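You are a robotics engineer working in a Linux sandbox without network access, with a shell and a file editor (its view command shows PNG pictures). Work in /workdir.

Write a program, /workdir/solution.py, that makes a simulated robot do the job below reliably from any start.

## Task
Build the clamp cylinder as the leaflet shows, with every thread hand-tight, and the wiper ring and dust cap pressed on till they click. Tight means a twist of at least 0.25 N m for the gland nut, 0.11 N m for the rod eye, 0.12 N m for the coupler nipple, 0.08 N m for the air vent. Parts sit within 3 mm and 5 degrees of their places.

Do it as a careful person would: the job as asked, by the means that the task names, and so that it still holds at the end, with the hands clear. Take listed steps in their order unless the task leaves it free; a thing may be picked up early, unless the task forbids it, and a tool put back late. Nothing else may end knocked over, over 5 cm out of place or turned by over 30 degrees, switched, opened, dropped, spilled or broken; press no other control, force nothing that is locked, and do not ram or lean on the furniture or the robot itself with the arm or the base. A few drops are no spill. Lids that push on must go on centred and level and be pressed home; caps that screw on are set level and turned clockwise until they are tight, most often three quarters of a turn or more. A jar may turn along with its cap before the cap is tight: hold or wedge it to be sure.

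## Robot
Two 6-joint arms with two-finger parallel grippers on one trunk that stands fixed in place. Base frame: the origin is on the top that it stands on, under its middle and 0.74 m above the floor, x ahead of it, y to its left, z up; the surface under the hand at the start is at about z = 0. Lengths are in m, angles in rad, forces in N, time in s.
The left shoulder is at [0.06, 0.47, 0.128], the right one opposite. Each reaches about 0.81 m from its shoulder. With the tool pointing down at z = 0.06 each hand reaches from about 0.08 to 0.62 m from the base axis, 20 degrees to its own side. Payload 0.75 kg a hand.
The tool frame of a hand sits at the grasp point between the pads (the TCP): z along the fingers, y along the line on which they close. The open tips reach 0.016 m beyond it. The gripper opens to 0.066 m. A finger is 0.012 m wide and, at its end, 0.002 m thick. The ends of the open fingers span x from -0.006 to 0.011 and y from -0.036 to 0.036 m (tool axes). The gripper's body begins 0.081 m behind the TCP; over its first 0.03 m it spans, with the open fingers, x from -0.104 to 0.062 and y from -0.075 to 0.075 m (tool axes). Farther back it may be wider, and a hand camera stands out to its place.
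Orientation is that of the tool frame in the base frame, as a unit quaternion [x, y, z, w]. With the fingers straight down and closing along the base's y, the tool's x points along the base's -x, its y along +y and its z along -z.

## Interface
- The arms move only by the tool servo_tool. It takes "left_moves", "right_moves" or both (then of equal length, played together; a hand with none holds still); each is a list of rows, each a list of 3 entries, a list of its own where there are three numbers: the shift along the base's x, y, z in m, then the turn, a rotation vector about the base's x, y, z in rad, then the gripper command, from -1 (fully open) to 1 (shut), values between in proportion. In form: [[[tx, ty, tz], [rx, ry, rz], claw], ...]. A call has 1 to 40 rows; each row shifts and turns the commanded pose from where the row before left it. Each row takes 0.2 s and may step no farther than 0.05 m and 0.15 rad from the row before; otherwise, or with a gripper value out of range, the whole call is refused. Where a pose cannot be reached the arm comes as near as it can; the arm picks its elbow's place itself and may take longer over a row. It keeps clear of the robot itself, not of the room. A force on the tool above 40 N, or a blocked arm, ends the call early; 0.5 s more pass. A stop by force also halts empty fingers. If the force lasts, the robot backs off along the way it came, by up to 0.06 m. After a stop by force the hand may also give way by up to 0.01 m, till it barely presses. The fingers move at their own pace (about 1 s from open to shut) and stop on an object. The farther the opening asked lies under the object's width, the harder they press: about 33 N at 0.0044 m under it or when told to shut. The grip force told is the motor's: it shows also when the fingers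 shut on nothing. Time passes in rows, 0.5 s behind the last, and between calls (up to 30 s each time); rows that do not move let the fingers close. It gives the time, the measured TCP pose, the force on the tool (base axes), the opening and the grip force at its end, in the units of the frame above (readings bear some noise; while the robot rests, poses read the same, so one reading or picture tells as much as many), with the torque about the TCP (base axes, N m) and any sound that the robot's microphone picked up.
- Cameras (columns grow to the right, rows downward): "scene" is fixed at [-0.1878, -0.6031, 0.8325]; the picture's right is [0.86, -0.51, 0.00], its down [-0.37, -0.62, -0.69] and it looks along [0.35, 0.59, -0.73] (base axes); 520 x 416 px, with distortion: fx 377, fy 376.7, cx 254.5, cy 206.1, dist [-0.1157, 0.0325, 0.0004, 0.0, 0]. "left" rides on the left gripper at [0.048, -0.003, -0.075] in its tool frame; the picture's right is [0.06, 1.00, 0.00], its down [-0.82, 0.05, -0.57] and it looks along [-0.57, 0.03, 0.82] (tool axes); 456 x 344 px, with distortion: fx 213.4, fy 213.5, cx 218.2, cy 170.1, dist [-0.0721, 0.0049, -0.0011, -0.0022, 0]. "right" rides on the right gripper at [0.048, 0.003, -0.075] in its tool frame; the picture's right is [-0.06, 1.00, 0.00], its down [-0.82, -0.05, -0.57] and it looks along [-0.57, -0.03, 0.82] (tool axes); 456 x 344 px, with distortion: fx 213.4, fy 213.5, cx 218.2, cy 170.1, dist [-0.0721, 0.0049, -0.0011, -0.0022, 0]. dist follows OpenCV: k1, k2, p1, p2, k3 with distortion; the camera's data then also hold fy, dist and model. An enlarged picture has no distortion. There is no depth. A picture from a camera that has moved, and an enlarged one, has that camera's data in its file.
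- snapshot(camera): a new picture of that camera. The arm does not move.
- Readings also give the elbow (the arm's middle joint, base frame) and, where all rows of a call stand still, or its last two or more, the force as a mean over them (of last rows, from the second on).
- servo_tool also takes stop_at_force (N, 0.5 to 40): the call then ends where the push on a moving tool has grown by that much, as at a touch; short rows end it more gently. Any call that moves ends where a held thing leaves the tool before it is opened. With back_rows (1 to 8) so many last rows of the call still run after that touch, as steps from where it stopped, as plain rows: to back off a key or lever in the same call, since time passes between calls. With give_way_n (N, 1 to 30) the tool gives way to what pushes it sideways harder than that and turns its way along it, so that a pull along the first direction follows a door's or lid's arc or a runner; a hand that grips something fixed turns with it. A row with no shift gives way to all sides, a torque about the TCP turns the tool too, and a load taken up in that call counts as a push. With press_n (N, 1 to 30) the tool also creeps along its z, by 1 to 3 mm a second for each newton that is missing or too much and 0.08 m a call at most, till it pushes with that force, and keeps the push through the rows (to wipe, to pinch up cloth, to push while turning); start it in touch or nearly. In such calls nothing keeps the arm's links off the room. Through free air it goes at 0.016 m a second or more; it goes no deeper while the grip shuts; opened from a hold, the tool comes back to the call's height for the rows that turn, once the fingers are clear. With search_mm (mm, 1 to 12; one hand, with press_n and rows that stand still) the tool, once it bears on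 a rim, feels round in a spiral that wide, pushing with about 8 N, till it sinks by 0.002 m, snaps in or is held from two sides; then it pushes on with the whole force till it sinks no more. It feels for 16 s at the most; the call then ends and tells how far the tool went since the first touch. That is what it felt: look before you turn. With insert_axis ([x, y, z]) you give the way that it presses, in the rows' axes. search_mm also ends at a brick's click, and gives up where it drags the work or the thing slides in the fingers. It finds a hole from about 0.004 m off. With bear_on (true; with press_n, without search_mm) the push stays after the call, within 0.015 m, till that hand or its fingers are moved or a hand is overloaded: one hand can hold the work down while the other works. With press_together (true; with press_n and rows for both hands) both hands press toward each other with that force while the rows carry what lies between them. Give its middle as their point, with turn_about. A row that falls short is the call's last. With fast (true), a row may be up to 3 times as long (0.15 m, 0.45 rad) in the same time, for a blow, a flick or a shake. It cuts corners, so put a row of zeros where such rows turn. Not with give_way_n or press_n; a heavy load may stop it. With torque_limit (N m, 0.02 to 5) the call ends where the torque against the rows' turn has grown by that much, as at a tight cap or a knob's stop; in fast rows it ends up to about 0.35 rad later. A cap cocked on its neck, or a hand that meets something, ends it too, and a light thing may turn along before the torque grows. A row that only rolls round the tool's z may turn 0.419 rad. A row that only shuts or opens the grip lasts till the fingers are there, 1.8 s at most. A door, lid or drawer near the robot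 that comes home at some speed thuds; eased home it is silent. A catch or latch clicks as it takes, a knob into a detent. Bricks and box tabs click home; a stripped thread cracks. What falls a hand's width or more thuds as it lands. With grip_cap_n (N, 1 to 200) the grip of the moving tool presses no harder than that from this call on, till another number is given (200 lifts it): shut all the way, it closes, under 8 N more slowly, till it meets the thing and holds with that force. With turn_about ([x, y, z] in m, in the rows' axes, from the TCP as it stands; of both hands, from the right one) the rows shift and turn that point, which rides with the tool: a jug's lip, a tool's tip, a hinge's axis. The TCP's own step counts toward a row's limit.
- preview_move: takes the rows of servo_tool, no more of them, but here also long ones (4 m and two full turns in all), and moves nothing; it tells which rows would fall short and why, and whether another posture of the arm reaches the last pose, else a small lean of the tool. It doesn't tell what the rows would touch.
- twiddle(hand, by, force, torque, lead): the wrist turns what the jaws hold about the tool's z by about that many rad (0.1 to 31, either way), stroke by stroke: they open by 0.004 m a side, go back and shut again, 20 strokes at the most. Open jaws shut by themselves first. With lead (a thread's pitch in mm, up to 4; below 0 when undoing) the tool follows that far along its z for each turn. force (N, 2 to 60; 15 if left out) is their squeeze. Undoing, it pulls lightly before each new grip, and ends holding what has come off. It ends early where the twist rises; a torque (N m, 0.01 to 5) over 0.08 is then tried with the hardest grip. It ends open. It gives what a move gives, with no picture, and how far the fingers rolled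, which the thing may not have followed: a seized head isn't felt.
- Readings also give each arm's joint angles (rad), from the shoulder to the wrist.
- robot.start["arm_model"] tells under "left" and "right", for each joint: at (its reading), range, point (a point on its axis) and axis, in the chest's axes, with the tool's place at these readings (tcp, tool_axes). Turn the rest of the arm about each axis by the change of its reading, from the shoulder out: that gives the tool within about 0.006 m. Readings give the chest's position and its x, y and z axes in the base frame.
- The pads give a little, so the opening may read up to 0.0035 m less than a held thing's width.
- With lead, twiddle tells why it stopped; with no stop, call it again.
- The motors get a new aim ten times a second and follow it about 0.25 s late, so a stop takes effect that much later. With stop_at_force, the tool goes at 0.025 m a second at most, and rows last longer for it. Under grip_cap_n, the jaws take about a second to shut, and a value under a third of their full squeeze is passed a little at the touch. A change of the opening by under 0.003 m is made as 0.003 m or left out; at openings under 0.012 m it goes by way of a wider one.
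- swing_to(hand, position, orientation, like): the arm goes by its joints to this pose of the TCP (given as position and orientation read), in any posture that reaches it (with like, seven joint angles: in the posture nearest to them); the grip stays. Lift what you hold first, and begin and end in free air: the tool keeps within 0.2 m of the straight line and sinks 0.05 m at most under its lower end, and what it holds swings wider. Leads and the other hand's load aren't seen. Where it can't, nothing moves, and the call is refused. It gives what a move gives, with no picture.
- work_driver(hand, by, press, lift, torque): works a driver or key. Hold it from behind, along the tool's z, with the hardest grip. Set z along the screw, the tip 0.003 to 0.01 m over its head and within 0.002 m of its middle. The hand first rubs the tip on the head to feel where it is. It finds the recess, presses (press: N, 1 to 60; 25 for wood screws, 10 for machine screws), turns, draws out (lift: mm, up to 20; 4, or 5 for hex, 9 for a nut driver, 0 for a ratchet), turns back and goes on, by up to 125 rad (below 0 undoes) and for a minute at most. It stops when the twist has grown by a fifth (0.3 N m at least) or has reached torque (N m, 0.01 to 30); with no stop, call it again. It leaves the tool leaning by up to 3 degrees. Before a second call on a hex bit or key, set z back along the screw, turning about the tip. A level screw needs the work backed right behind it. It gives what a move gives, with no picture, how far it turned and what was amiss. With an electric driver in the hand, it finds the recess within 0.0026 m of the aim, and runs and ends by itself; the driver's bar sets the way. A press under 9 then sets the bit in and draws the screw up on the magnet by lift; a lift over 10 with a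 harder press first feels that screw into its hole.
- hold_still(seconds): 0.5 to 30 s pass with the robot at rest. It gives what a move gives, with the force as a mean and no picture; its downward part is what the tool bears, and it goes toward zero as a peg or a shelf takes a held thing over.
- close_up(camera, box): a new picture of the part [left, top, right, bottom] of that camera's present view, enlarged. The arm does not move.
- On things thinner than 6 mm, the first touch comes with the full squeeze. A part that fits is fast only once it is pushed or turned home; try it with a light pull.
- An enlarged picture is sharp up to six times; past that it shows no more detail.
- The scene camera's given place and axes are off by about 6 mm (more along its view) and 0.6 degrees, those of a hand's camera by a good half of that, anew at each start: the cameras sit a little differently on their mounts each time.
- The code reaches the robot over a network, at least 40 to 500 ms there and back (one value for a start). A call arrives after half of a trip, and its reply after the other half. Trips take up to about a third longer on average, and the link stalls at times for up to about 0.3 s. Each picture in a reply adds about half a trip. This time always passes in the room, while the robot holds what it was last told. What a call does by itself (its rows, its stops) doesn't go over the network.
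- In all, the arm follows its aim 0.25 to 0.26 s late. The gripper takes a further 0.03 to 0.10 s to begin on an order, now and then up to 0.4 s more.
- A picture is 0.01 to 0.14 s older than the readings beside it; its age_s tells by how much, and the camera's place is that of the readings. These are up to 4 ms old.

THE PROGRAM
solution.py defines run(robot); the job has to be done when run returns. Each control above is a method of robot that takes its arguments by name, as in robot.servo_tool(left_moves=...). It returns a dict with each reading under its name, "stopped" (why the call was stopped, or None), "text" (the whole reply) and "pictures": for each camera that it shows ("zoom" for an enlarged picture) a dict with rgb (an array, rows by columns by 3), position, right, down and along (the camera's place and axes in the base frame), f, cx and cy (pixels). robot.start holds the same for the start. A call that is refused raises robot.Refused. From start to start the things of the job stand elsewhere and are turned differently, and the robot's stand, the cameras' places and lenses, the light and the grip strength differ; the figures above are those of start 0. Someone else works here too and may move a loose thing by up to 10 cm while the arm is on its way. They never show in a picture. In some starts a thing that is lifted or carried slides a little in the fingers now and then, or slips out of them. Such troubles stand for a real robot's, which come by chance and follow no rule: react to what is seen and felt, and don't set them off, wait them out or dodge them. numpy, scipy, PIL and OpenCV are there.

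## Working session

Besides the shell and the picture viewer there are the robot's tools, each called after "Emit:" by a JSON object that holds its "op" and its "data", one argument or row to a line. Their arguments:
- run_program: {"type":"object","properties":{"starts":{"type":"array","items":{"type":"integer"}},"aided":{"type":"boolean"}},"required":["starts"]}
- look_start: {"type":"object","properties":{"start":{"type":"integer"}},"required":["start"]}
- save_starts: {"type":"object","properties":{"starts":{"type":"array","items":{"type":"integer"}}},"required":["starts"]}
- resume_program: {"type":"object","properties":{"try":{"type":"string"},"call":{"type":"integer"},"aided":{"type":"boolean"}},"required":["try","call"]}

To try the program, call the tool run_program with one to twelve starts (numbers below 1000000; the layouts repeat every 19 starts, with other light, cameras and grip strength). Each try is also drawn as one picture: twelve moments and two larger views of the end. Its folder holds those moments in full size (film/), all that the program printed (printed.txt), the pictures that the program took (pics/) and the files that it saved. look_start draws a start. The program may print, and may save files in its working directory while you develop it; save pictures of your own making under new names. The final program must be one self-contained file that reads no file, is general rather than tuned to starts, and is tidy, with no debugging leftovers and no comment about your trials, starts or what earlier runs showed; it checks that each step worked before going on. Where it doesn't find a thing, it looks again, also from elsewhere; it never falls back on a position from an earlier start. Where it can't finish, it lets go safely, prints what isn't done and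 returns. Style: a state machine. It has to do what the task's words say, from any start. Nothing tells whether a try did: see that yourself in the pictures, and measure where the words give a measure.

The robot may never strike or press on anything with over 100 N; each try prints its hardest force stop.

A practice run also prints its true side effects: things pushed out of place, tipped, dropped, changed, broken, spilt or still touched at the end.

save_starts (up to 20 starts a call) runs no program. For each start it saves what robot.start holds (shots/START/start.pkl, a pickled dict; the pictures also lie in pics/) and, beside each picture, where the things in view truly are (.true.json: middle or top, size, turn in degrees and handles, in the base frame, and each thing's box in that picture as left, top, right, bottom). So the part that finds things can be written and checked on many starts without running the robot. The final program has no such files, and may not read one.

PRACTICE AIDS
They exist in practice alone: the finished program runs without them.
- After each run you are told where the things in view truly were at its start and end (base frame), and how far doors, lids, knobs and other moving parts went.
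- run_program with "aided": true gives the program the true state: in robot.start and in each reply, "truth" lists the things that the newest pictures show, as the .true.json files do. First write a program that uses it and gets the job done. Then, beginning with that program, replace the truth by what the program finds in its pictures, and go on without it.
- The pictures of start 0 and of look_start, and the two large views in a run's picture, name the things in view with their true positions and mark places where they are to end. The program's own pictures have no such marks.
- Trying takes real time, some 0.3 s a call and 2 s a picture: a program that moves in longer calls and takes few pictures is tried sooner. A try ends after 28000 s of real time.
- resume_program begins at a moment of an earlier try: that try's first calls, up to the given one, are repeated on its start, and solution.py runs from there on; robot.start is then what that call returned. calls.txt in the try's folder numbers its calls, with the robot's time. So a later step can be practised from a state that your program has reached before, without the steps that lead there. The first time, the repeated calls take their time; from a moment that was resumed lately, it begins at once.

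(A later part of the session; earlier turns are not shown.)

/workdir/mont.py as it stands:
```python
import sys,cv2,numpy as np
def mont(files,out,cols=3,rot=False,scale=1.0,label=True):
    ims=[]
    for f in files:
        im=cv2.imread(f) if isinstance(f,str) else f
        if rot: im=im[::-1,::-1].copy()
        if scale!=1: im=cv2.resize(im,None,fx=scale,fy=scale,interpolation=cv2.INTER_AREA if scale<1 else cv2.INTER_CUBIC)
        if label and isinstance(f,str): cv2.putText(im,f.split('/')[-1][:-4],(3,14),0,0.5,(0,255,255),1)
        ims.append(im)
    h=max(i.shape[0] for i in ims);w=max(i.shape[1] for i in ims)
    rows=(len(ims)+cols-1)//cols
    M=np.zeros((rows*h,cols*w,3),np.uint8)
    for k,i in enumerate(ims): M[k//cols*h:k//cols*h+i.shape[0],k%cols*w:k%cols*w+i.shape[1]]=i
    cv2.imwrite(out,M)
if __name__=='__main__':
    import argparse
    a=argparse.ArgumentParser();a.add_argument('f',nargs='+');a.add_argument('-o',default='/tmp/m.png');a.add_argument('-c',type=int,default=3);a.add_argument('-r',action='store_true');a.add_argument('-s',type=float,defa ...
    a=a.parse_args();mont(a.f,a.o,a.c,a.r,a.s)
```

```bash
cd /workdir; ls runs | tail -5; ls runs/037_start18 | head -50; cat runs/037_start18/dbg.txt | cut -c1-260 | head -220
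```

```text
034_start13
034_start18
035_start18
036_start18
037_start18
calls.txt
ck_0093_insert_vent.pkl
ck_0099_fasten_vent.pkl
ck_0115_fasten_vent.pkl
ck_0128_fasten_vent.pkl
ck_0134_choose_nipple.pkl
ck_0142_set_down_nipple.pkl
ck_0152_choose_nipple.pkl
ck_0160_set_down_nipple.pkl
ck_0172_choose_nipple.pkl
ck_0180_insert_nipple.pkl
ck_0195_fasten_nipple.pkl
ck_0208_fasten_nipple.pkl
ck_0217_fasten_nipple.pkl
ck_0226_fasten_nipple.pkl
ck_0236_fasten_nipple.pkl
ck_0243_choose_cap.pkl
ck_0251_insert_cap.pkl
ck_0264_fasten_cap.pkl
ck_0270_choose_rod.pkl
dbg.txt
film
film.png
log.pkl
pics
printed.txt
solution.py
v_0096_held_air_vent.png
v_0097_cylinder_body.png
v_0106_mounted_air_vent.png
v_0120_mounted_air_vent.png
v_0133_mounted_air_vent.png
v_0134_mounted_air_vent.png
v_0136_coupler_nipple.png
v_0142_held_coupler_nipple.png
v_0144_held_coupler_nipple.png
v_0152_coupler_nipple.png
v_0154_coupler_nipple.png
v_0160_held_coupler_nipple.png
v_0163_held_coupler_nipple.png
v_0172_coupler_nipple.png
v_0174_coupler_nipple.png
v_0180_held_coupler_nipple.png
v_0183_held_coupler_nipple.png
v_0184_cylinder_body.png
v_0202_mounted_coupler_nipple.png
v_0213_mounted_coupler_nipple.png
v_0222_mounted_coupler_nipple.png
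v_0232_mounted_coupler_nipple.png
v_0243_mounted_coupler_nipple.png
== insert air vent call 93 t154 [ 304.5 -351.    37.6] tilt 0.2
   94 t164 servo r 40  [181.7 -55.4 195.7] F -2 -7 -3 Tz -0.02 roll -2.806 gap 15.7 33   
   95 t165 servo r 3  [177.9 -48.4 134.7] F 1 1 1 Tz -0.07 roll -2.873 gap 15.7 33   
   96 HELD air vent True e [0.7] n [120] [-0.1  0.5 28.3] axis [ -11.2   -6.6 -999.9] change [ 0.3 -0.   1.6  4.6 18.5 -5.5]
   zoom 97 cylinder body q0.87 e0.84 n413 [239.3 -67.1  57.8] [0.1 0.2 1.3 1.1 1.5 0.4]
   98 t168 servo r 4  [176.1 -49.7 121.4] F 0 -0 1 Tz 0.04 roll -2.875 gap 15.7 33   
     lower to 92.0 True [-0.1 -0.3 91.2]
     settled True [-0.2 -0.1 -0.8 -2.2  0.5  5.5] -> [-0.2 -0.1 -0.8 -2.2  0.5  5.5] in 0
   99 t169 servo r 2  [176.3 -49.7 114.8] F 1 1 2 Tz 0.05 roll -2.868 gap 15.7 33   
     lower to 84.0 True [ 0.1 -0.2 84.5]
     lower to 84.0 True [ 0.1 -0.2 84.5]
== fasten air vent call 99 t169 [173.9 -38.3  84.5] tilt 0.0
== screw air vent call 99 t169 [173.9 -38.3  84.5] tilt 0.0
   100 t178 servo r 40 {'torque_limit': 0.12, 'press_n': 3} [176.4 -50.1 113.3] F 0 -4 7 Tz 0.06 roll 2.704 gap 15.7 33   
   101 t178 servo r 1 {'torque_limit': 0.12, 'press_n': 3} [176.5 -50.  113.3] F 1 -3 4 Tz 0.12 roll 2.841 gap 15.7 33   
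   102 t179 servo r 8 {'stop_at_force': 1} [176.5 -50.  113.3] F 1 0 3 Tz -0.01 roll 2.843 gap 15.7 33 stopped in row 2 (right hand): the force on the tool changed by as much as was asked; the commanded pose now lies on the row's line, as far along as the tool
== let_go air vent call 102 t179 [174.5 -37.9  83.2] tilt 1.0
   103 t181 servo r 2  [176.6 -51.  113.5] F -1 -4 -1 Tz 0.05 roll 2.843 gap 32.8 0   
   104 t182 servo r 6  [176.5 -51.4 132.7] F -0 1 -5 Tz 0.0 roll 2.843 gap 32.8 0   
== regrip air vent call 104 t182 [174.5 -37.9  83.2] tilt 1.0
   105 t186 servo r 14  [178.2 -49.3 137.3] F 2 3 -1 Tz -0.06 roll -2.382 gap 32.8 0   
   106 MOUNTED air vent True e [0.76] n [150] [-60.4  -0.   83.3] axis [   4.3    4.6 1000. ] change [ -0.8  -0.4   0.  -22.    2.3  -9.3]
   107 t187 servo r 2  [175.6 -48.5 130. ] F 2 4 3 Tz -0.06 roll -2.391 gap 32.8 0   
   108 t188 servo r 2  [174.5 -50.2 120.9] F -0 1 2 Tz 0.09 roll -2.391 gap 32.8 0   
   109 t189 servo r 1  [174.1 -50.2 112.3] F 0 1 2 Tz 0.09 roll -2.384 gap 32.8 0   
   110 t190 servo r 1  [174.3 -50.3 110.9] F 1 4 1 Tz -0.03 roll -2.384 gap 32.8 0   
   111 t191 servo r 1  [174.9 -51.1 110.8] F 1 3 -1 Tz 0.01 roll -2.384 gap 32.8 0   
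   112 t192 servo r 1  [175.1 -51.7 111. ] F -1 -3 -3 Tz 0.02 roll -2.384 gap 32.8 0   
   113 t192 servo r 1  [175.7 -50.8 111.1] F 0 -1 -3 Tz 0.03 roll -2.384 gap 32.8 0   
   114 t193 servo r 1  [175.8 -50.3 111.8] F -1 -3 -2 Tz 0.02 roll -2.384 gap 32.8 0   
     settled True [-1.   0.4  8.5  8.2 -2.3 10. ] -> [ 0.4  0.2 -0.7  0.1 -1.5  0.8] in 6
   115 t194 servo r 2 {'grip_cap_n': 200} [175.4 -50.6 111.9] F -2 -3 -1 Tz -0.03 roll -2.384 gap 15.7 33   
== fasten air vent call 115 t194 [173.7 -38.1  83.3] tilt 0.4
== screw air vent call 115 t194 [173.7 -38.1  83.3] tilt 0.4
   116 t206 servo r 38 {'torque_limit': 0.12} [175.5 -51.6 111.2] F 0 1 -0 Tz 0.06 roll 2.841 gap 15.7 33   
== let_go air vent call 116 t206 [172.9 -38.9  82.5] tilt 0.9
   117 t207 servo r 2  [176.8 -51.2 111.7] F -0 -4 -2 Tz 0.03 roll 2.847 gap 32.8 0   
   118 t209 servo r 6  [176.8 -50.3 134.8] F -0 0 -4 Tz -0.02 roll 2.848 gap 32.8 0   
== regrip air vent call 118 t209 [172.9 -38.9  82.5] tilt 0.9
   119 t213 servo r 14  [179.  -47.2 140.5] F 1 3 -1 Tz -0.04 roll -2.381 gap 32.8 0   
   120 MOUNTED air vent True e [0.73] n [149] [-60.7  -1.   82.4] axis [   3.7    1.6 1000. ] change [-0.1  0.2 -0.1 14.3 -0.1 -7.3]
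   121 t214 servo r 3  [176.5 -51.2 127.2] F 2 4 2 Tz -0.01 roll -2.389 gap 32.8 0   
   122 t215 servo r 2  [174.  -51.  118.5] F 1 2 2 Tz 0.06 roll -2.389 gap 32.8 0   
   123 t216 servo r 1  [174.6 -51.1 113.9] F 1 0 3 Tz 0.05 roll -2.388 gap 32.8 0   
   124 t217 servo r 1  [174.  -52.6 108.7] F -2 -7 -1 Tz 0.09 roll -2.381 gap 32.8 0   
   125 t218 servo r 1  [174.9 -49.9 108.8] F 3 7 -0 Tz 0.04 roll -2.381 gap 32.8 0   
   126 t218 servo r 1  [174.9 -50.  111.4] F 2 7 -0 Tz 0.07 roll -2.381 gap 32.8 0   
   127 t219 servo r 1  [174.1 -51.8 112.5] F 3 8 1 Tz 0.04 roll -2.381 gap 32.8 0   
     settled True [-0.7  0.1  7.   8.6  1.8  6.1] -> [-0.6 -0.6  0.9  2.3 -0.1 -0.1] in 5
   128 t220 servo r 2 {'grip_cap_n': 200} [174.  -51.7 112.4] F 1 5 -0 Tz 0.02 roll -2.381 gap 15.7 33   
== fasten air vent call 128 t220 [172.9 -38.7  82.4] tilt 0.2
== screw air vent call 128 t220 [172.9 -38.7  82.4] tilt 0.2
   129 t232 servo r 38 {'torque_limit': 0.12} [172.9 -54.7 112.1] F 0 2 -0 Tz 0.09 roll 2.854 gap 15.7 33   
== let_go air vent call 129 t232 [170.4 -41.4  81.9] tilt 0.8
   130 t232 servo r 2  [173.6 -53.3 111.8] F 2 5 -1 Tz 0.03 roll 2.855 gap 32.8 0   
   131 t234 servo r 6  [172.8 -55.6 135.2] F 0 -1 -3 Tz 0.03 roll 2.857 gap 32.8 0   
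== regrip air vent call 131 t234 [170.4 -41.4  81.9] tilt 0.8
   132 t238 servo r 14  [174.9 -53.2 141.7] F 2 4 -1 Tz -0.02 roll -2.368 gap 32.8 0   
   133 MOUNTED air vent False e [0.25, 0.25, 0.19, 0.23, 0.23, 0.2, 0.13, 0.13, 0.19, 0.12, 0.13, 0.2] n [164, 164] [-61.9  -4.5  81.9] axis [ -1.1  14.3 999.9] change [0. 0. 0. 0. 0. 0.]
== check air vent call 133 t238 [170.4 -41.4  81.9] tilt 0.8
   134 MOUNTED air vent False e [0.25, 0.24, 0.2, 0.23, 0.21, 0.23, 0.11, 0.12, 0.2, 0.12, 0.12, 0.23] n [164, 164] [-61.9  -4.5  81.9] axis [ -1.1  14.3 999.9] change [0. 0. 0. 0. 0. 0.]
== choose coupler nipple call 134 t238 [240.6 125.9  11. ] tilt 90.0
   plan right yaw 1.02 lean 0.3 turn 0.0 ease 0.68 gap 45.4 mounts False cpu 4.3
== pick coupler nipple call 134 t238 [240.6 125.9  11. ] tilt 90.0
   135 t251 servo r 30  [236.5 101.   73.2] F 1 3 2 Tz 0.06 roll 0.314 gap 45.9 0   
   zoom 136 coupler nipple q0.53 e0.41 n248 [230.3 108.7  11.2] [ 0.  -0.1  0.2  0.6  1.3  7.1]
   137 t253 servo r 5  [240.4  99.2  38.1] F 0 2 3 Tz 0.05 roll 0.328 gap 45.9 0   
   138 t254 servo r 2  [241.5  98.2  28.6] F 0 2 2 Tz 0.09 roll 0.333 gap 45.9 0   
   139 t255 servo r 1  [241.4  97.6  23.8] F 1 2 2 Tz 0.06 roll 0.342 gap 45.9 0   
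     settled True [ 0.8  0.2  4.6  0.2  0.4 -1. ] -> [ 0.6 -0.5 -0.1  0.8  3.2 -8.6] in 1
   140 t256 servo r 2 {'grip_cap_n': 200} [241.3  97.4  23.1] F -1 -3 6 Tz -0.05 roll 0.34 gap 24.1 33   
   141 t258 servo r 7  [240.9  93.   47.8] F -0 -1 -4 Tz -0.07 roll 0.34 gap 24.1 33   
   142 HELD coupler nipple True e [0.52, 0.51, 0.15, 0.15, 0.16, 0.52] n [215, 216] [-12.9   0.3  17.1] axis [ 953.6   -1.5 -301.1] change [-0.   0.1  0.4 -2.2  8.8  7.2]
== set_down coupler nipple call 142 t258 [241.5 120.8  34.8] tilt 88.1
   143 t270 servo r 34  [ -31.  -165.3   60.7] F -0 2 2 Tz 0.0 roll 2.597 gap 24.1 33   
   144 HELD coupler nipple True e [0.61] n [215] [-12.9   0.3  17.3] axis [ 951.9   -4.  -306.4] change [ 0.   0.   0.2 -1.3  5.5 -2.3]
   145 t272 servo r 3  [ -31.  -167.3   37.8] F -1 2 2 Tz 0.09 roll 2.613 gap 24.1 33   
   146 t272 servo r 1  [ -30.2 -168.2   30.2] F -1 1 2 Tz 0.04 roll 2.627 gap 24.1 34   
     settled True [ 0.3 -0.7  0.2  2.2 -1.4 -5.7] -> [ 0.3 -0.7  0.2  2.2 -1.4 -5.7] in 0
   147 t273 servo r 1  [ -30.4 -168.    28.4] F -0 -0 2 Tz -0.01 roll 2.627 gap 24.1 33   
   148 t274 servo r 1  [ -30.3 -167.8   26.9] F -1 0 6 Tz 0.03 roll 2.628 gap 24.1 33   
   149 t275 servo r 1  [ -30.3 -167.8   26.9] F -1 -1 10 Tz 0.06 roll 2.628 gap 24.1 33   
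   150 t276 servo r 2  [ -29.7 -167.3   24.2] F 1 1 0 Tz -0.05 roll 2.634 gap 40.9 0   
   151 t278 servo r 7  [ -28.4 -170.3   59.1] F 0 -1 -4 Tz 0.02 roll 2.611 gap 40.9 0   
   zoom 152 coupler nipple q0.57 e0.44 n244 [ -40.2 -155.6   11.7] [-0.4 -0.5  0.6  1.5  3.5 -8.4]
== choose coupler nipple call 152 t278 [ -22.8 -165.9   11. ] tilt 90.0
   plan right yaw -0.53 lean 0.87 turn 1.6 ease 0.73 gap 45.4 mounts False cpu 0.9
== pick coupler nipple call 152 t278 [ -22.8 -165.9   11. ] tilt 90.0
   153 t282 servo r 9  [ -36.2 -162.1   72. ] F 0 1 2 Tz -0.01 roll 2.719 gap 45.1 0   
   zoom 154 coupler nipple q0.64 e0.53 n219 [ -40.1 -155.8   11.7] [-0.   0.   0.7 -1.1  1.7  4.7]
   155 t284 servo r 4  [ -35.5 -163.    40.4] F 0 1 2 Tz 0.03 roll 2.752 gap 45.1 0   
   156 t285 servo r 2  [ -36.2 -163.4   32.9] F -0 1 3 Tz 0.07 roll 2.763 gap 45.1 0   
   157 t286 servo r 1  [ -35.8 -163.8   27.4] F -0 0 3 Tz 0.03 roll 2.763 gap 45.1 0   
     settled True [-0.4  0.4  5.7  3.2 -2.4  0.2] -> [-0.  -0.   0.  -3.4 -4.2  2.6] in 1
   158 t287 servo r 2 {'grip_cap_n': 200} [ -35.9 -163.7   27.3] F -2 3 4 Tz 0.07 roll 2.765 gap 24.1 33   
   159 t289 servo r 7  [ -35.3 -166.3   60.6] F 0 -1 -4 Tz -0.07 roll 2.733 gap 24.1 34   
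   160 HELD coupler nipple True e [0.51, 0.32, 0.2, 0.05, 0.45, 0.54] n [203, 209] [-7.1  0.3 25.8] axis [ 589.1   -3.  -808. ] change [  0.5   0.3   0.9   2.4  67.  -10.8]
== set_down coupler nipple call 160 t289 [ -21.4 -168.6   44. ] tilt 87.0
   161 t300 servo r 40  [ -22.7 -222.8  331.1] F 2 -4 -4 Tz -0.04 roll -0.552 gap 24.1 33   
   162 t303 servo r 11  [ -42.3 -160.7   59.8] F 1 0 2 Tz 0.06 roll -0.436 gap 24.1 33   
   163 HELD coupler nipple True e [0.45, 0.47, 0.25, 0.47, 0.05, 0.33] n [205, 207] [-6.8  0.6 27.7] axis [ 576.7  -11.2 -816.9] change [  0.3   0.3   1.8  17.6  14.9 -38.5]
   164 t304 servo r 3  [ -41.1 -160.    43.7] F -1 2 1 Tz 0.02 roll -0.424 gap 24.1 33   
   165 t305 servo r 1  [ -39.8 -159.3   35.4] F -1 1 2 Tz -0.01 roll -0.414 gap 24.1 33   
     settled True [ 1.   0.8  0.5 -0.6 -1.  -0.8] -> [ 1.   0.8  0.5 -0.6 -1.  -0.8] in 0
   166 t306 servo r 1  [ -39.7 -159.    33.8] F -1 3 2 Tz 0.0 roll -0.414 gap 24.1 33   
   167 t307 servo r 1  [ -39.6 -159.    31.5] F -1 1 1 Tz -0.01 roll -0.412 gap 24.1 33   
   168 t308 servo r 1  [ -39.8 -158.9   30.6] F -0 1 3 Tz 0.01 roll -0.412 gap 24.1 32   
   169 t309 servo r 1  [ -39.8 -158.9   30.5] F -0 -1 8 Tz 0.01 roll -0.407 gap 24.1 33   
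   170 t310 servo r 2  [ -39.9 -158.3   28.6] F -0 3 1 Tz 0.04 roll -0.401 gap 40.9 0   
   171 t312 servo r 7  [ -38.2 -161.8   62.1] F 0 0 -3 Tz -0.02 roll -0.429 gap 40.9 0   
   zoom 172 coupler nipple q0.69 e0.58 n232 [ -40.7 -151.8   19.9] [-1.8  2.1 -0.1  3.4  1.1 68.2]
== choose coupler nipple call 172 t312 [ -40.8 -151.8    0. ] tilt 0.0
   plan right yaw 2.22 lean 0 turn 0.0 ease 0.97 gap 42.0 mounts True cpu 0.5
== pick coupler nipple call 172 t312 [ -40.8 -151.8    0. ] tilt 0.0
   173 t316 servo r 10  [ -36.5 -158.9   75.2] F -0 0 2 Tz 0.09 roll -0.325 gap 40.9 0   
   zoom 174 coupler nipple q0.50 e0.45 n218 [ -41.  -151.1   19.7] [ -0.3   0.6  -0.3  -3.4   2.  -38.7]
   175 t317 servo r 4  [ -35.  -161.2   43.8] F -2 0 3 Tz 0.05 roll -0.311 gap 40.9 0   
   176 t318 servo r 2  [ -35.4 -160.6   34.6] F -0 2 2 Tz 0.08 roll -0.304 gap 40.9 0   
   177 t319 servo r 1  [ -34.6 -161.2   30. ] F -1 2 3 Tz 0.04 roll -0.304 gap 40.9 0   
     settled True [-0.5  0.2  4.6 -1.2  1.5 -6.2] -> [ 0.3 -0.5  0.  -1.2  1.6 -8.1] in 1
   178 t320 servo r 2 {'grip_cap_n': 200} [ -34.5 -161.6   29.7] F -0 -0 3 Tz 0.07 roll -0.309 gap 21.0 32   
   179 t322 servo r 7  [ -33.9 -163.3   64.4] F -0 0 -4 Tz -0.03 roll -0.304 gap 21.0 33   
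   180 HELD coupler nipple True e [0.44, 0.35, 0.21, 0.14, 0.14, 0.43] n [194, 190] [-0.6  0.1 27.5] axis [    1.5     1.7 -1000. ] change [-0.4  0.2 -0.6 -2.6  1.  24.7]
== insert coupler nipple call 180 t322 [ -40.1 -153.3   35.4] tilt 1.0
   181 t334 servo r 40  [ 295.  -100.8  216.9] F 6 8 2 Tz -0.02 roll -2.896 gap 21.0 34   
   182 t335 servo r 4  [ 294.9 -102.   100.6] F 1 2 2 Tz -0.04 roll -2.899 gap 21.0 34   
   183 HELD coupler nipple True e [0.52, 0.47, 0.23, 0.15, 0.21, 0.49] n [196, 196] [-0.5  0.3 27.5] axis [   -3.2    -3.1 -1000. ] change [ 0.2  0.2 -0.  -4.8  4.8 -2.2]
   zoom 184 cylinder body q0.84 e0.78 n238 [236.7 -68.6  56.9] [-2.7 -1.7  0.4  0.2  0.7 25.1]
   185 t338 servo r 4  [ 295.8 -103.8   90.2] F 0 2 1 Tz -0.07 roll -2.901 gap 21.0 33   
   186 t339 servo r 1  [ 294.8 -105.5   85.9] F -2 -1 0 Tz -0.06 roll -2.901 gap 21.0 33   
     lower to 58.0 True [ 0.  -1.2 56.1]
   187 t340 servo r 1  [ 294.6 -104.6   85.8] F -0 -0 -3 Tz -0.06 roll -2.913 gap 21.0 33   
   188 t341 servo r 1  [ 294.7 -104.7   85.8] F -1 -0 -3 Tz 0.01 roll -2.913 gap 21.0 33   
   189 t342 servo r 1  [ 295.5 -104.8   86.6] F -0 -1 -3 Tz 0.07 roll -2.904 gap 21.0 33   
     settled True [-0.4 -1.  -1.9 -5.7  2.  -4.8] -> [ 0.3 -0.2 -1.2 -3.2  0.7 -2.4] in 3
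   190 t342 servo r 2  [ 297.1 -102.8   84.9] F 0 2 2 Tz -0.04 roll -2.902 gap 21.0 33   
   191 t344 servo r 2  [ 296.8 -103.4   82.9] F 0 1 10 Tz -0.01 roll -2.908 gap 21.0 33   
   192 t345 servo r 2  [ 296.8 -103.5   82.9] F 3 2 13 Tz 0.04 roll -2.908 gap 21.0 33   
   193 t346 servo r 2  [ 296.8 -103.5   82.9] F 0 -0 13 Tz 0.04 roll -2.908 gap 21.0 33   
     lower to 49.0 False [ 0.9  2.  53.3]
   194 t350 servo r 6 {'press_n': 10, 'search_mm': 4} [ 293.3 -105.3   78.1] F -0 1 1 Tz -0.02 roll -2.901 gap 21.0 33 stopped in row 6 (right hand): it sank and bears again, or is held from two sides; the commanded pose is now the measured one the right tool 
   195 t352 servo r 8 {'stop_at_force': 1} [ 293.3 -105.3   78.1] F -1 -0 1 Tz -0.02 roll -2.901 gap 21.0 33 stopped in row 3 (right hand): the force on the tool changed by as much as was asked; the commanded pose now lies on the row's line, as far along as th
     lower to 48.0 True [-1.5 -2.  48.1]
== fasten coupler nipple call 195 t352 [294.  -94.   48.1] tilt 1.1
== screw coupler nipple call 195 t352 [294.  -94.   48.1] tilt 1.1
   196 t362 servo r 40 {'torque_limit': 0.14, 'press_n': 3} [ 293.2 -105.5   76.3] F -3 -2 7 Tz 0.05 roll 2.574 gap 21.0 33   
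   197 t362 servo r 2 {'torque_limit': 0.14, 'press_n': 3} [ 293.2 -105.4   76.2] F -3 -5 5 Tz 0.06 roll 2.838 gap 21.0 33   
   198 t364 servo r 8 {'stop_at_force': 1} [ 293.2 -105.4   76.3] F -3 -3 -4 Tz 0.12 roll 2.845 gap 21.0 33 stopped in row 3 (right hand): the force on the tool changed by as much as was asked; the commanded pose now lies on the row's line, as far along as the
== let_go coupler nipple call 198 t364 [294.3 -93.7  46.4] tilt 0.2
   199 t365 servo r 2  [ 292.1 -107.7   76.7] F -3 -4 -1 Tz -0.01 roll 2.854 gap 37.8 0   
   200 t367 servo r 6  [ 292.6 -107.5   95.6] F -0 -1 -3 Tz 0.06 roll 2.854 gap 37.8 0   
== regrip coupler nipple call 200 t367 [294.3 -93.7  46.4] tilt 0.2
   201 t370 servo r 14  [ 294.1 -106.6   98.6] F 2 2 -2 Tz -0.03 roll -2.354 gap 37.8 0   
   202 MOUNTED coupler nipple True e [0.24, 0.26, 0.52, 0.21, 0.3, 0.5, 0.17, 0.23, 0.22, 0.21, 0.25, 0.44] n [218, 219] [72.5 -0.8 47.9] axis [  -4.1   -1.3 1000. ] change [-0.2  0.9  1.4  5.4 -4.9 22.7]
   203 t372 servo r 1  [ 294.5 -103.2   94.3] F 5 7 -1 Tz -0.04 roll -2.403 gap 37.8 0   
   204 t374 servo r 2  [ 292.7 -104.9   87.3] F 2 1 2 Tz 0.1 roll -2.395 gap 37.8 0   
   205 t374 servo r 1  [ 291.9 -105.3   80.5] F 0 1 2 Tz 0.03 roll -2.395 gap 37.8 0   
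   206 t375 servo r 1  [ 290.1 -106.2   76.2] F -5 -5 -2 Tz 0.05 roll -2.395 gap 37.8 0   
   207 t376 servo r 1  [ 292.  -105.1   77.8] F -1 -3 -2 Tz 0.04 roll -2.393 gap 37.8 0   
     settled True [ 0.1  0.6  8.8  5.1 -4.9  3.7] -> [-0.7  0.3 -1.  -2.5  4.1 -0.1] in 3
   208 t377 servo r 2 {'grip_cap_n': 200} [ 292.7 -105.4   78.3] F -2 -3 0 Tz -0.04 roll -2.391 gap 21.0 33   
== fasten coupler nipple call 208 t377 [294.5 -92.9  47.9] tilt 0.2
== screw coupler nipple call 208 t377 [294.5 -92.9  47.9] tilt 0.2
   209 t388 servo r 38 {'torque_limit': 0.14} [ 293.2 -105.6   77.5] F 2 0 -0 Tz 0.08 roll 2.838 gap 21.0 33   
== let_go coupler nipple call 209 t388 [294.5 -92.7  47. ] tilt 0.2
   210 t389 servo r 2  [ 293.  -105.8   77.5] F -1 -3 -2 Tz 0.08 roll 2.848 gap 37.8 0   
   211 t391 servo r 6  [ 292.6 -105.5   98.5] F 0 1 -4 Tz 0.02 roll 2.848 gap 37.8 0   
== regrip coupler nipple call 211 t391 [294.5 -92.7  47. ] tilt 0.2
   212 t394 servo r 14  [ 295.6 -103.9  103.7] F 2 1 -1 Tz -0.09 roll -2.382 gap 37.8 0   
   213 MOUNTED coupler nipple True e [0.45, 0.25, 0.51, 0.45, 0.24, 0.49, 0.22, 0.23, 0.2, 0.42, 0.23, 0.5] n [219, 219] [72.4 -0.8 46.8] axis [  -8.5   -5.2 1000. ] change [ -0.   -0.1  -0.2   3.9 -11.1  -4.5]
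   214 t397 servo r 2  [ 294.3 -103.9   93.2] F 4 6 -1 Tz -0.1 roll -2.4 gap 37.8 0   
   215 t398 servo r 2  [ 292.2 -105.5   86.3] F 0 1 2 Tz 0.04 roll -2.4 gap 37.8 0   
   216 t398 servo r 1  [ 292.7 -105.1   78.2] F 1 1 2 Tz 0.08 roll -2.4 gap 37.8 0   
     settled True [-0.3 -0.1  8.9  6.6 -3.5  6.2] -> [ 0.1  0.3  0.6  2.4 -1.   6. ] in 1
   217 t400 servo r 2 {'grip_cap_n': 200} [ 292.9 -105.4   77.9] F 1 1 2 Tz 0.02 roll -2.396 gap 21.0 33   
== fasten coupler nipple call 217 t400 [294.4 -93.   46.8] tilt 0.6
== screw coupler nipple call 217 t400 [294.4 -93.   46.8] tilt 0.6
   218 t409 servo r 38 {'torque_limit': 0.14} [ 293.2 -106.1   76.4] F -0 -1 -0 Tz 0.09 roll 2.85 gap 21.0 33   
== let_go coupler nipple call 218 t409 [294.8 -93.2  45.5] tilt 1.1
   219 t410 servo r 2  [ 290.8 -107.9   76.5] F -2 -2 -0 Tz 0.05 roll 2.855 gap 38.1 0   
   220 t412 servo r 6  [ 289.9 -107.8   96.1] F 0 -0 -4 Tz -0.04 roll 2.861 gap 38.1 0   
== regrip coupler nipple call 220 t412 [294.8 -93.2  45.5] tilt 1.1
   221 t416 servo r 14  [ 291.7 -104.6  101.3] F 3 4 -0 Tz -0.05 roll -2.368 gap 38.1 0   
   222 MOUNTED coupler nipple True e [0.5, 0.45, 0.51, 0.49, 0.4, 0.5, 0.27, 0.26, 0.23, 0.49, 0.46, 0.51] n [218, 217] [72.6 -0.7 45.5] axis [  -6.6   -2.3 1000. ] change [ -0.2   0.3   0.1 -13.8   4.6  -0.9]
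   223 t418 servo r 2  [ 289.9 -102.6   94.6] F 1 2 2 Tz -0.05 roll -2.4 gap 38.1 0   
   224 t419 servo r 2  [ 292.4 -104.8   83.2] F 1 2 3 Tz 0.07 roll -2.393 gap 38.1 0   
   225 t420 servo r 1  [ 292.4 -105.1   75.5] F -0 0 1 Tz 0.06 roll -2.386 gap 38.1 0   
     settled True [-0.4  0.7  7.   3.  -3.3  5.3] -> [-0.5  0.3 -0.8 -4.8  1.5 -1.9] in 1
   226 t421 servo r 2 {'grip_cap_n': 200} [ 293.1 -105.2   75.4] F -0 0 3 Tz 0.05 roll -2.388 gap 21.0 34   
== fasten coupler nipple call 226 t421 [294.6 -92.7  45.5] tilt 0.4
== screw coupler nipple call 226 t421 [294.6 -92.7  45.5] tilt 0.4
   227 t427 servo r 26 {'torque_limit': 0.14} [ 293.7 -105.5   74.4] F 3 4 4 Tz 0.07 roll 1.131 gap 21.0 33   
   228 t433 servo r 29 {'torque_limit': 0.14} [ 293.3 -105.7   74.1] F -0 1 -1 Tz 0.11 roll 2.848 gap 21.0 33   
== let_go coupler nipple call 228 t433 [294.7 -92.5  44.4] tilt 1.1
   229 t434 servo r 2  [ 292.1 -105.    72.9] F 2 4 0 Tz 0.04 roll 2.85 gap 38.1 0   
   230 t436 servo r 6  [ 290.7 -108.2   94. ] F -0 0 -4 Tz 0.02 roll 2.855 gap 38.1 0   
== regrip coupler nipple call 230 t436 [294.7 -92.5  44.4] tilt 1.1
   231 t440 servo r 14  [ 293.6 -106.4   99.8] F 2 3 -1 Tz -0.07 roll -2.375 gap 38.1 0   
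   232 MOUNTED coupler nipple True e [0.51, 0.5, 0.51, 0.48, 0.48, 0.51, 0.23, 0.23, 0.18, 0.51, 0.49, 0.52] n [218, 218] [72.3 -0.7 44.4] axis [  -6.4   -2.7 1000. ] change [  -0.2   -0.3    0.   -19.9  -14.9 1049.2]
   233 t442 servo r 2  [ 294.3 -103.7   96.1] F 0 1 2 Tz -0.05 roll -2.398 gap 38.1 0   
   234 t443 servo r 3  [ 292.9 -105.6   80. ] F 1 0 2 Tz -0.01 roll -2.398 gap 38.1 0   
   235 t444 servo r 1  [ 292.9 -105.1   75.7] F 2 1 2 Tz 0.11 roll -2.398 gap 38.1 0   
     settled True [ 0.4 -0.3  4.8 -1.6 -0.8  5.2] -> [ 0.3  0.2  0.6 -0.4 -1.2  5.7] in 1
   236 t445 servo r 2 {'grip_cap_n': 200} [ 292.7 -105.3   75.4] F 1 1 3 Tz 0.04 roll -2.398 gap 21.0 33   
== fasten coupler nipple call 236 t445 [294.4 -92.8  44.4] tilt 0.4
== screw coupler nipple call 236 t445 [294.4 -92.8  44.4] tilt 0.4
   237 t456 servo r 40 {'torque_limit': 0.14} [ 293.7 -104.9   74.5] F 5 5 5 Tz 0.12 roll -0.023 gap 21.0 33   
   238 t463 servo r 40 {'torque_limit': 0.14} [ 293.5 -105.8   74.1] F 2 3 2 Tz -0.14 roll 1.34 gap 21.0 33 stopped in row 24 (right hand): the torque grew by the amount asked; the commanded pose is now the measured one  
   239 t464 servo r 1  [ 293.5 -105.8   74.2] F 1 0 -1 Tz 0.49 roll 1.346 gap 21.0 33   
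   240 t464 servo r 1  [ 293.2 -105.8   74.2] F 1 0 0 Tz 0.62 roll 1.372 gap 21.3 34   
== let_go coupler nipple call 240 t464 [294.3 -92.7  43.6] tilt 1.1
   241 t465 servo r 2  [ 292.9 -105.3   74.5] F 1 1 1 Tz 0.08 roll 1.386 gap 38.1 0   
   242 t467 servo r 6  [ 291.9 -106.4   93.8] F -0 -0 -3 Tz -0.05 roll 1.389 gap 38.1 0   
== check coupler nipple call 242 t467 [294.3 -92.7  43.6] tilt 1.1
   243 MOUNTED coupler nipple True e [0.4, 0.43, 0.23, 0.37, 0.36, 0.21, 0.21, 0.18, 0.11, 0.33, 0.33, 0.14] n [193, 193] [73.3 -0.2 42.3] axis [   5.2   -7.4 1000. ] change [  1.    0.5  -1.3 -11.    8.8  67.4]
== choose dust cap call 243 t467 [ 342.8 -183.7    0. ] tilt 0.0
   plan right yaw 0.79 lean 0 turn 0.0 ease 0.96 gap 42.7 mounts True cpu 0.2
== pick dust cap call 243 t467 [ 342.8 -183.7    0. ] tilt 0.0
   244 t473 servo r 16  [ 342.1 -190.4   71.8] F -0 2 2 Tz 0.01 roll 0.012 gap 43.1 0   
   zoom 245 dust cap q0.88 e0.81 n179 [ 342.7 -183.1   11.1] [-0.2  0.6 -0.2  5.   5.5 -6.5]
```

```bash
cd /workdir && cat dev/drive.py solution.py dev/ed.py build.py; cat src/30_shapes.py
```

```text
"""dev wrapper: logs, checkpoints"""
import sol,pickle,glob,traceback,time
from sol import *
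from harness import *
import harness
STATES='survey choose pick set_down insert fasten press screw regrip let_go check recover stop align'.split()
class Halt(Exception): pass
CFG={'stop':None}
def instrument():
    spy(sol)
    F0=sol.Fit
    for nm in('measure_held','measure_mounted'):
        def mk(nm,m0):
            def m(w,arm,part,*a,**k):
                fits=[]
                class F(F0):
                    def __init__(s,view,shape,guess,spread,others=(),*a,**k): F0.__init__(s,view,shape,guess,spread,others,*a,**k);s.o=others;fits.append(s)
                sol.Fit=F;old=part.local
                try: r=m0(w,arm,part,*a,**k)
                finally: sol.Fit=F0
                n=w.link.robot.n
                log('  ',n,nm[8:].upper(),part,r,'e',[round(float(f.score),2) for f in fits],'n',[f.count for f in fits][:2],mm(part.local[:3,3]),'axis',mm(part.local[:3,2]),'change',mm(difference(part.local,old)))
                if fits: shot(fits[0].view,[part.body],f'{n:04d} {nm[8:]} {part}',fits[0].o)
                return r
            return m
        setattr(sol.World,nm,mk(nm,getattr(sol.World,nm)))
    for nm in STATES:
        if not hasattr(sol.Job,nm): continue
        def mk(nm,m0):
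            def m(job):
                w=job.world;p=job.todo[0] if job.todo else None
                log(f"== {nm} {p} call {w.link.robot.n} t{w.link.last['time']:.0f}",'' if p is None or p.pose is None else f'{mm(p.pose[:3,3])} tilt {np.degrees(angle_between(p.pose[:3,2],Z)):.1f}')
                if nm in('choose','insert','fasten','set_down') or CFG.get('all'):
                    r=w.link.robot;w.link.robot=None;pickle.dump((r.n,job,nm),open(f"ck_{r.n:04d}_{nm}_{p.name.split()[-1] if p else ''}.pkl",'wb'));w.link.robot=r
                if CFG['stop'] and CFG['stop'](job,nm): raise Halt
                t=time.process_time()
                try: r=m0(job)
                except Trouble as e: log('!! TROUBLE',nm,e);raise
                if nm=='choose' and job.grasp and job.todo: g=job.grasp;log(f'   plan {g.arm.side} yaw {g.yaw:.2f} lean {g.lean} turn {g.turn:.1f} ease {g.ease:.2f} gap {mm(g.gap)} mounts {job.mounts} cpu {time.process_time()-t:.1f}')
                return r
            m.__name__=nm
            return m
        setattr(sol.Job,nm,mk(nm,getattr(sol.Job,nm)))
    s0=sol.Arm.settle
    def st(a,G,*x,**k):
        n=a.link.robot.n;m=difference(a.tool,G);r=s0(a,G,*x,**k);log('     settled',r,mm(m),'->',mm(difference(a.tool,G)),'in',a.link.robot.n-n);return r
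    sol.Arm.settle=st
    l0=sol.Job.lower
    def lo(j,h,*a,**k):
        r=l0(j,h,*a,**k);b=j.world.base;log('     lower to',mm(h),r,mm((inverse(b.pose)@j.part.pose)[:3,3]-j.part.port));return r
    sol.Job.lower=lo
def job_for(robot,ck=None):
    if ck is None: return Job(Logged(robot)),None
    run,n=ck.split('/')
    n,job,nm=pickle.load(open(sorted(glob.glob(f'/workdir/runs/{run}*/ck_{int(n):04d}*.pkl'))[0],'rb'))
    w=job.world;w.link.robot=Logged(robot);w.link.robot.n=n;w.link.last.update(robot.start)
    for p,new in zip(w.parts,parts_in_order()):
        p.__dict__.update({k:v for k,v in new.__dict__.items() if k not in('spot','parent','local','last_seen')})
    return job,getattr(job,nm)
def drive(robot,ck=None,stop=None,then=None):
    instrument();CFG['stop']=stop
    job,state=job_for(robot,ck)
    try: job.run(state) if state else job.run()
    except Halt:
        CFG['stop']=None
        if then: then(job)
    return job
import sys; sys.path.insert(0,'/workdir/dev')
from drive import *
def run(robot):
    drive(robot,'034_start18/93',lambda j,nm: nm=='choose' and j.part.name=='piston rod')
import os
def sub(f,a,b,n=1):
    f=[os.path.join('/workdir/src',x) for x in os.listdir('/workdir/src') if x.startswith(str(f))][0]
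    s=open(f).read();assert s.count(a)>=1,(f,a);open(f,'w').write(s.replace(a,b,n))
def span(f,a,b,new):
    """replace from a up to (not including) b"""
    f=[os.path.join('/workdir/src',x) for x in os.listdir('/workdir/src') if x.startswith(str(f))][0]
    s=open(f).read();i=s.index(a);j=s.index(b,i+1) if b else len(s);open(f,'w').write(s[:i]+new+s[j:])
import glob,sys
s='\n\n'.join(open(f).read() for f in sorted(glob.glob('/workdir/src/*.py')))
open('/workdir/dev/sol.py','w').write(s)
if 'final' in sys.argv: open('/workdir/solution.py','w').write(s)
# ---------------------------------------------------------------- the things, in mm

VENT_PORT, NIPPLE_PORT = (-60, 0, 88), (74, 0, 54)
VENT_HOLE, NIPPLE_HOLE = (28, 0, 20), (-28, 0, 20)

SHAPES = {
    "cylinder body": [
        box((-61.8, 94.9), (-37.8, 37.8), (1.2, 11)),
        box((57, 91), (-17, 17), (12, 54)),
        box((-72, -20), (-12, 12), (67.1, 88)),
        Lathe([(25.9, 22), (25.9, 96.5), (23.4, 96.5), (23.4, 111.9)]),
        bore(20.8, 24.5, 111.9), bore(5.9, -12, 0, VENT_PORT), bore(7.5, -12, 0, NIPPLE_PORT),
        *(bore(5.4, 1, 12, (x, y, 0)) for x in (-50, 82) for y in (-27, 27))],
    "fitting holder": [
        box((-55, 55), (-26, 26), (0, 20)),
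        bore(5.6, -15, 0, VENT_HOLE), bore(7.2, -15, 0, NIPPLE_HOLE)],
    "air vent": [
        Lathe([(3.5, 0), (4.8, 1.5), (4.8, 9)]), prism(6, 17, (9.3, 18.7)),
        Lathe([(7, 19), (5.5, 30)])],
    "coupler nipple": [
        Lathe([(5, 0), (6.5, 1.5), (6.5, 10)]), prism(6, 22, (10.3, 20.7)),
        Lathe([(7.6, 21), (7.6, 37), (5, 40)])],
    "dust cap": [Lathe([(11.5, 0), (11.5, 21), (10, 22.6)]), bore(8, 0, 19)],
    "piston rod": [
        Lathe([(19.5, 0.5), (19.5, 14)]),
        Lathe([(9, 14), (9, 141), (6, 144), (6, 156.5), (4, 159)])],
    "stop tube": [Lathe([(13, 0.5), (13, 29.5)]), bore(9.5, 0.5, 29.5)],
    "return spring": [Lathe([(17.7, 1), (17.7, 52)]), bore(14.3, 1, 52)],
    "guide bush": [Lathe([(19.6, 0.5), (19.6, 14), (23, 14), (23, 21.6)]), bore(9.55, 0.5, 21.6)],
    "rod seal": [Lathe([(15, 0), (15, 8)]), bore(9.5, 0, 8)],
    "gland nut": [
        Lathe([(29, 0), (29, 28.4), (27, 32.9), (12.2, 32.9), (12.2, 39)]),
        bore(9.6, 29, 39), bore(24, 0, 29)],
    "wiper ring": [Lathe([(17.4, 0.3), (17.4, 11.8)]), bore(13, 0.3, 7), bore(9.4, 7, 11.8)],
    "rod eye": [
        Lathe([(12, 0), (12, 16), (7, 21)]), bore(6.5, 0, 15),
        Lathe([(17, -7), (17, 7)], (0, 0, 35), X * PI / 2),
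        bore(6.25, -7, 7, (0, 0, 35), X * PI / 2)],
    "leaflet": [Block([(x, y, z) for x in (-210, 210)
                       for y, z in ((-96, 0), (96, 0), (96, 265))])],
}

TRUNK = [
    Lathe([(51, 0), (51, 55), (42, 55), (42, 90)]),
    Lathe([(24, 0), (24, 700)], (20, 0, 30), -Y * 0.31)]
ARM_FOOT = [Lathe([(105, 0), (105, 11)]), Lathe([(67, 0), (67, 85)]), Lathe([(45, 85), (45, 160)]),
            box((-195, 0), (-50, 50), (0, 65))]
WALLS = ([box((620, 800), (-800, 800), (0, 700)), box((-400, 800), (655, 800), (0, 700)),
          box((-400, 800), (-800, -655), (0, 700))], np.eye(4))

FINGERS = [[Block([(x, side * y, z) for xs, ys, z in (
    ((-2.7, 8.6), (0, 2.2), 15.8), ((-18, 22), (2, 24), -44),
    ((-21, 25), (4, 24), -62), ((-16, 20), (5, 26), -81)) for x in xs for y in ys])]
    for side in (-1, 1)]
PALM = [
    box((-35, 35), (-75, 75), (-115, -81)),
    box((-118, -30), (-28, 28), (-150, -83)),
    box((30, 62), (-10, 10), (-115, -68)),
    box((-32, 32), (-32, 32), (-225, -115))]


def skin(shape, spacing):
    return np.vstack([solid.skin(spacing) for solid in shape if not solid.cut])


FINGER_SKINS = [skin(finger, 5 * MM) for finger in FINGERS]
PALM_SKIN = skin(PALM, 12 * MM)
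LINK = [Lathe([(38, 0), (38, 305)])]


def fingers(gap):
    """Both fingers as bodies in the tool frame."""
    return [(finger, frame(Y * side * gap / 2)) for finger, side in zip(FINGERS, (-1, 1))]


def hand_skin(gap):
    return np.vstack([PALM_SKIN, FINGER_SKINS[0] - Y * gap / 2, FINGER_SKINS[1] + Y * gap / 2])
```

```bash
cd /workdir && sed -n 220,300p runs/037_start18/dbg.txt | cut -c1-240; python3 mont.py runs/037_start18/v_0106* runs/037_start18/v_0120* runs/037_start18/v_0133* runs/037_start18/v_0202* runs/037_start18/v_0243* runs/037_start18/v_027* -c 3 -s 0.8 -o /tmp/a.png
```

```text
   zoom 245 dust cap q0.88 e0.81 n179 [ 342.7 -183.1   11.1] [-0.2  0.6 -0.2  5.   5.5 -6.5]
   246 t475 servo r 5  [ 340.2 -194.3   39. ] F 1 0 2 Tz 0.01 roll 0.024 gap 43.1 0   
   247 t476 servo r 2  [ 340.4 -194.    30.4] F 2 0 3 Tz 0.03 roll 0.033 gap 43.1 0   
   248 t477 servo r 1  [ 340.1 -192.3   25.3] F 1 1 2 Tz -0.02 roll 0.028 gap 43.1 0   
     settled True [ 0.3 -0.9  5.3 -5.4 -1.6 -1.9] -> [-0.1  0.8  0.1  1.1  0.5 -0.3] in 1
   249 t478 servo r 2 {'grip_cap_n': 200} [ 340.3 -192.2   24.9] F 2 0 2 Tz 0.03 roll 0.026 gap 21.3 33   
   250 t480 servo r 7  [ 337.8 -195.1   57.8] F 0 0 -4 Tz 0.03 roll 0.031 gap 21.3 33   
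   251 HELD dust cap True e [0.83] n [153] [ 3.   0.4 23. ] axis [   -0.6    -9.2 -1000. ] change [ -0.2   0.4   0.3 -10.3  -0.3   1.4]
== insert dust cap call 251 t480 [ 339.8 -186.    32.7] tilt 1.1
   252 t482 servo r 8  [ 297.8 -101.7  129.3] F 0 2 3 Tz 0.04 roll -0.017 gap 21.3 33   
   253 HELD dust cap True e [0.78] n [153] [ 3.   0.4 23. ] axis [   -3.1    -7.7 -1000. ] change [ 0.1 -0.   0.   1.5  2.4 -3.3]
   zoom 254 cylinder body q0.82 e0.73 n372 [236.5 -69.   57.5] [-3.  -2.   1.   2.9  5.4 26.2]
   255 t485 servo r 4  [ 297.5 -102.   115.3] F 2 0 2 Tz -0.01 roll -0.017 gap 21.3 33   
   256 t486 servo r 1  [ 296.  -103.6  112.1] F -1 -2 1 Tz -0.01 roll -0.017 gap 21.3 33   
     lower to 88.0 True [ 0.1 -1.2 86.9]
   257 t487 servo r 1  [ 296.4 -101.7  110.8] F 3 5 1 Tz -0.03 roll -0.017 gap 21.3 34   
   258 t487 servo r 1  [ 295.4 -103.5  110.7] F 2 3 -2 Tz -0.08 roll -0.017 gap 21.3 34   
   259 t488 servo r 1  [ 296.4 -101.9  112.3] F 3 3 -1 Tz -0.04 roll -0.017 gap 21.3 33   
   260 t489 servo r 1  [ 296. -103.  113.] F 2 2 -2 Tz -0.04 roll -0.017 gap 21.3 33   
     settled True [-0.3 -0.9 -1.1 -9.1  3.9 -0.3] -> [-0.4 -0.4 -0.2 -2.8  1.4 -0.3] in 4
   261 t490 servo r 3  [ 297.1 -102.   109.9] F 1 0 2 Tz 0.06 roll -0.023 gap 21.3 33   
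   262 t491 servo r 2  [ 295.5 -102.1  105.4] F -0 0 4 Tz 0.07 roll -0.023 gap 21.3 33   
   263 t492 servo r 1  [ 295.4 -102.2  105. ] F -0 -0 6 Tz 0.07 roll -0.023 gap 21.3 33   
     lower to 79.0 True [-1.1  0.1 79.8]
   264 t494 servo r 3  [ 295.  -102.3   93.9] F -1 0 4 Tz 0.01 roll -0.014 gap 21.3 33   
     lower to 70.0 True [-1.5 -0.4 68.7]
== fasten dust cap call 264 t494 [294.5 -92.4  68.7] tilt 0.2
== press dust cap call 264 t494 [294.5 -92.4  68.7] tilt 0.2
   265 t495 servo r 6 {'press_n': 10.0} [ 294.9 -102.7   91.3] F -2 1 12 Tz 0.02 roll -0.014 gap 21.3 33   
   266 t497 servo r 6 {'press_n': 15.0} [ 294.6 -102.8   90.4] F -2 -2 17 Tz 0.0 roll -0.014 gap 21.3 33  heard: snap {'heard': 'snap'}
   267 t498 servo r 8 {'stop_at_force': 1} [ 294.6 -102.9   90.4] F 1 2 4 Tz -0.02 roll -0.016 gap 21.3 33 stopped in row 3 (right hand): the force on the tool changed by as much as was asked; the commanded pose now lies on the row's line, 
== let_go dust cap call 267 t498 [294.2 -92.6  65.2] tilt 0.4
   268 t500 servo r 2  [ 295.1 -102.1   90.4] F 2 3 -1 Tz 0.02 roll -0.016 gap 31.4 0   
   269 t502 servo r 6  [ 294.  -104.   109.4] F -1 0 -4 Tz 0.0 roll -0.014 gap 31.4 0   
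== check dust cap call 269 t502 [294.2 -92.6  65.2] tilt 0.4
   270 MOUNTED dust cap True e [0.79] n [179] [72.8 -0.7 65.1] axis [   8.1   -3.  1000. ] change [ 0.5  0.  -0.1 -3.8  5.3  0.3]
== choose piston rod call 270 t502 [84.3 33.5  0. ] tilt 0.0
```

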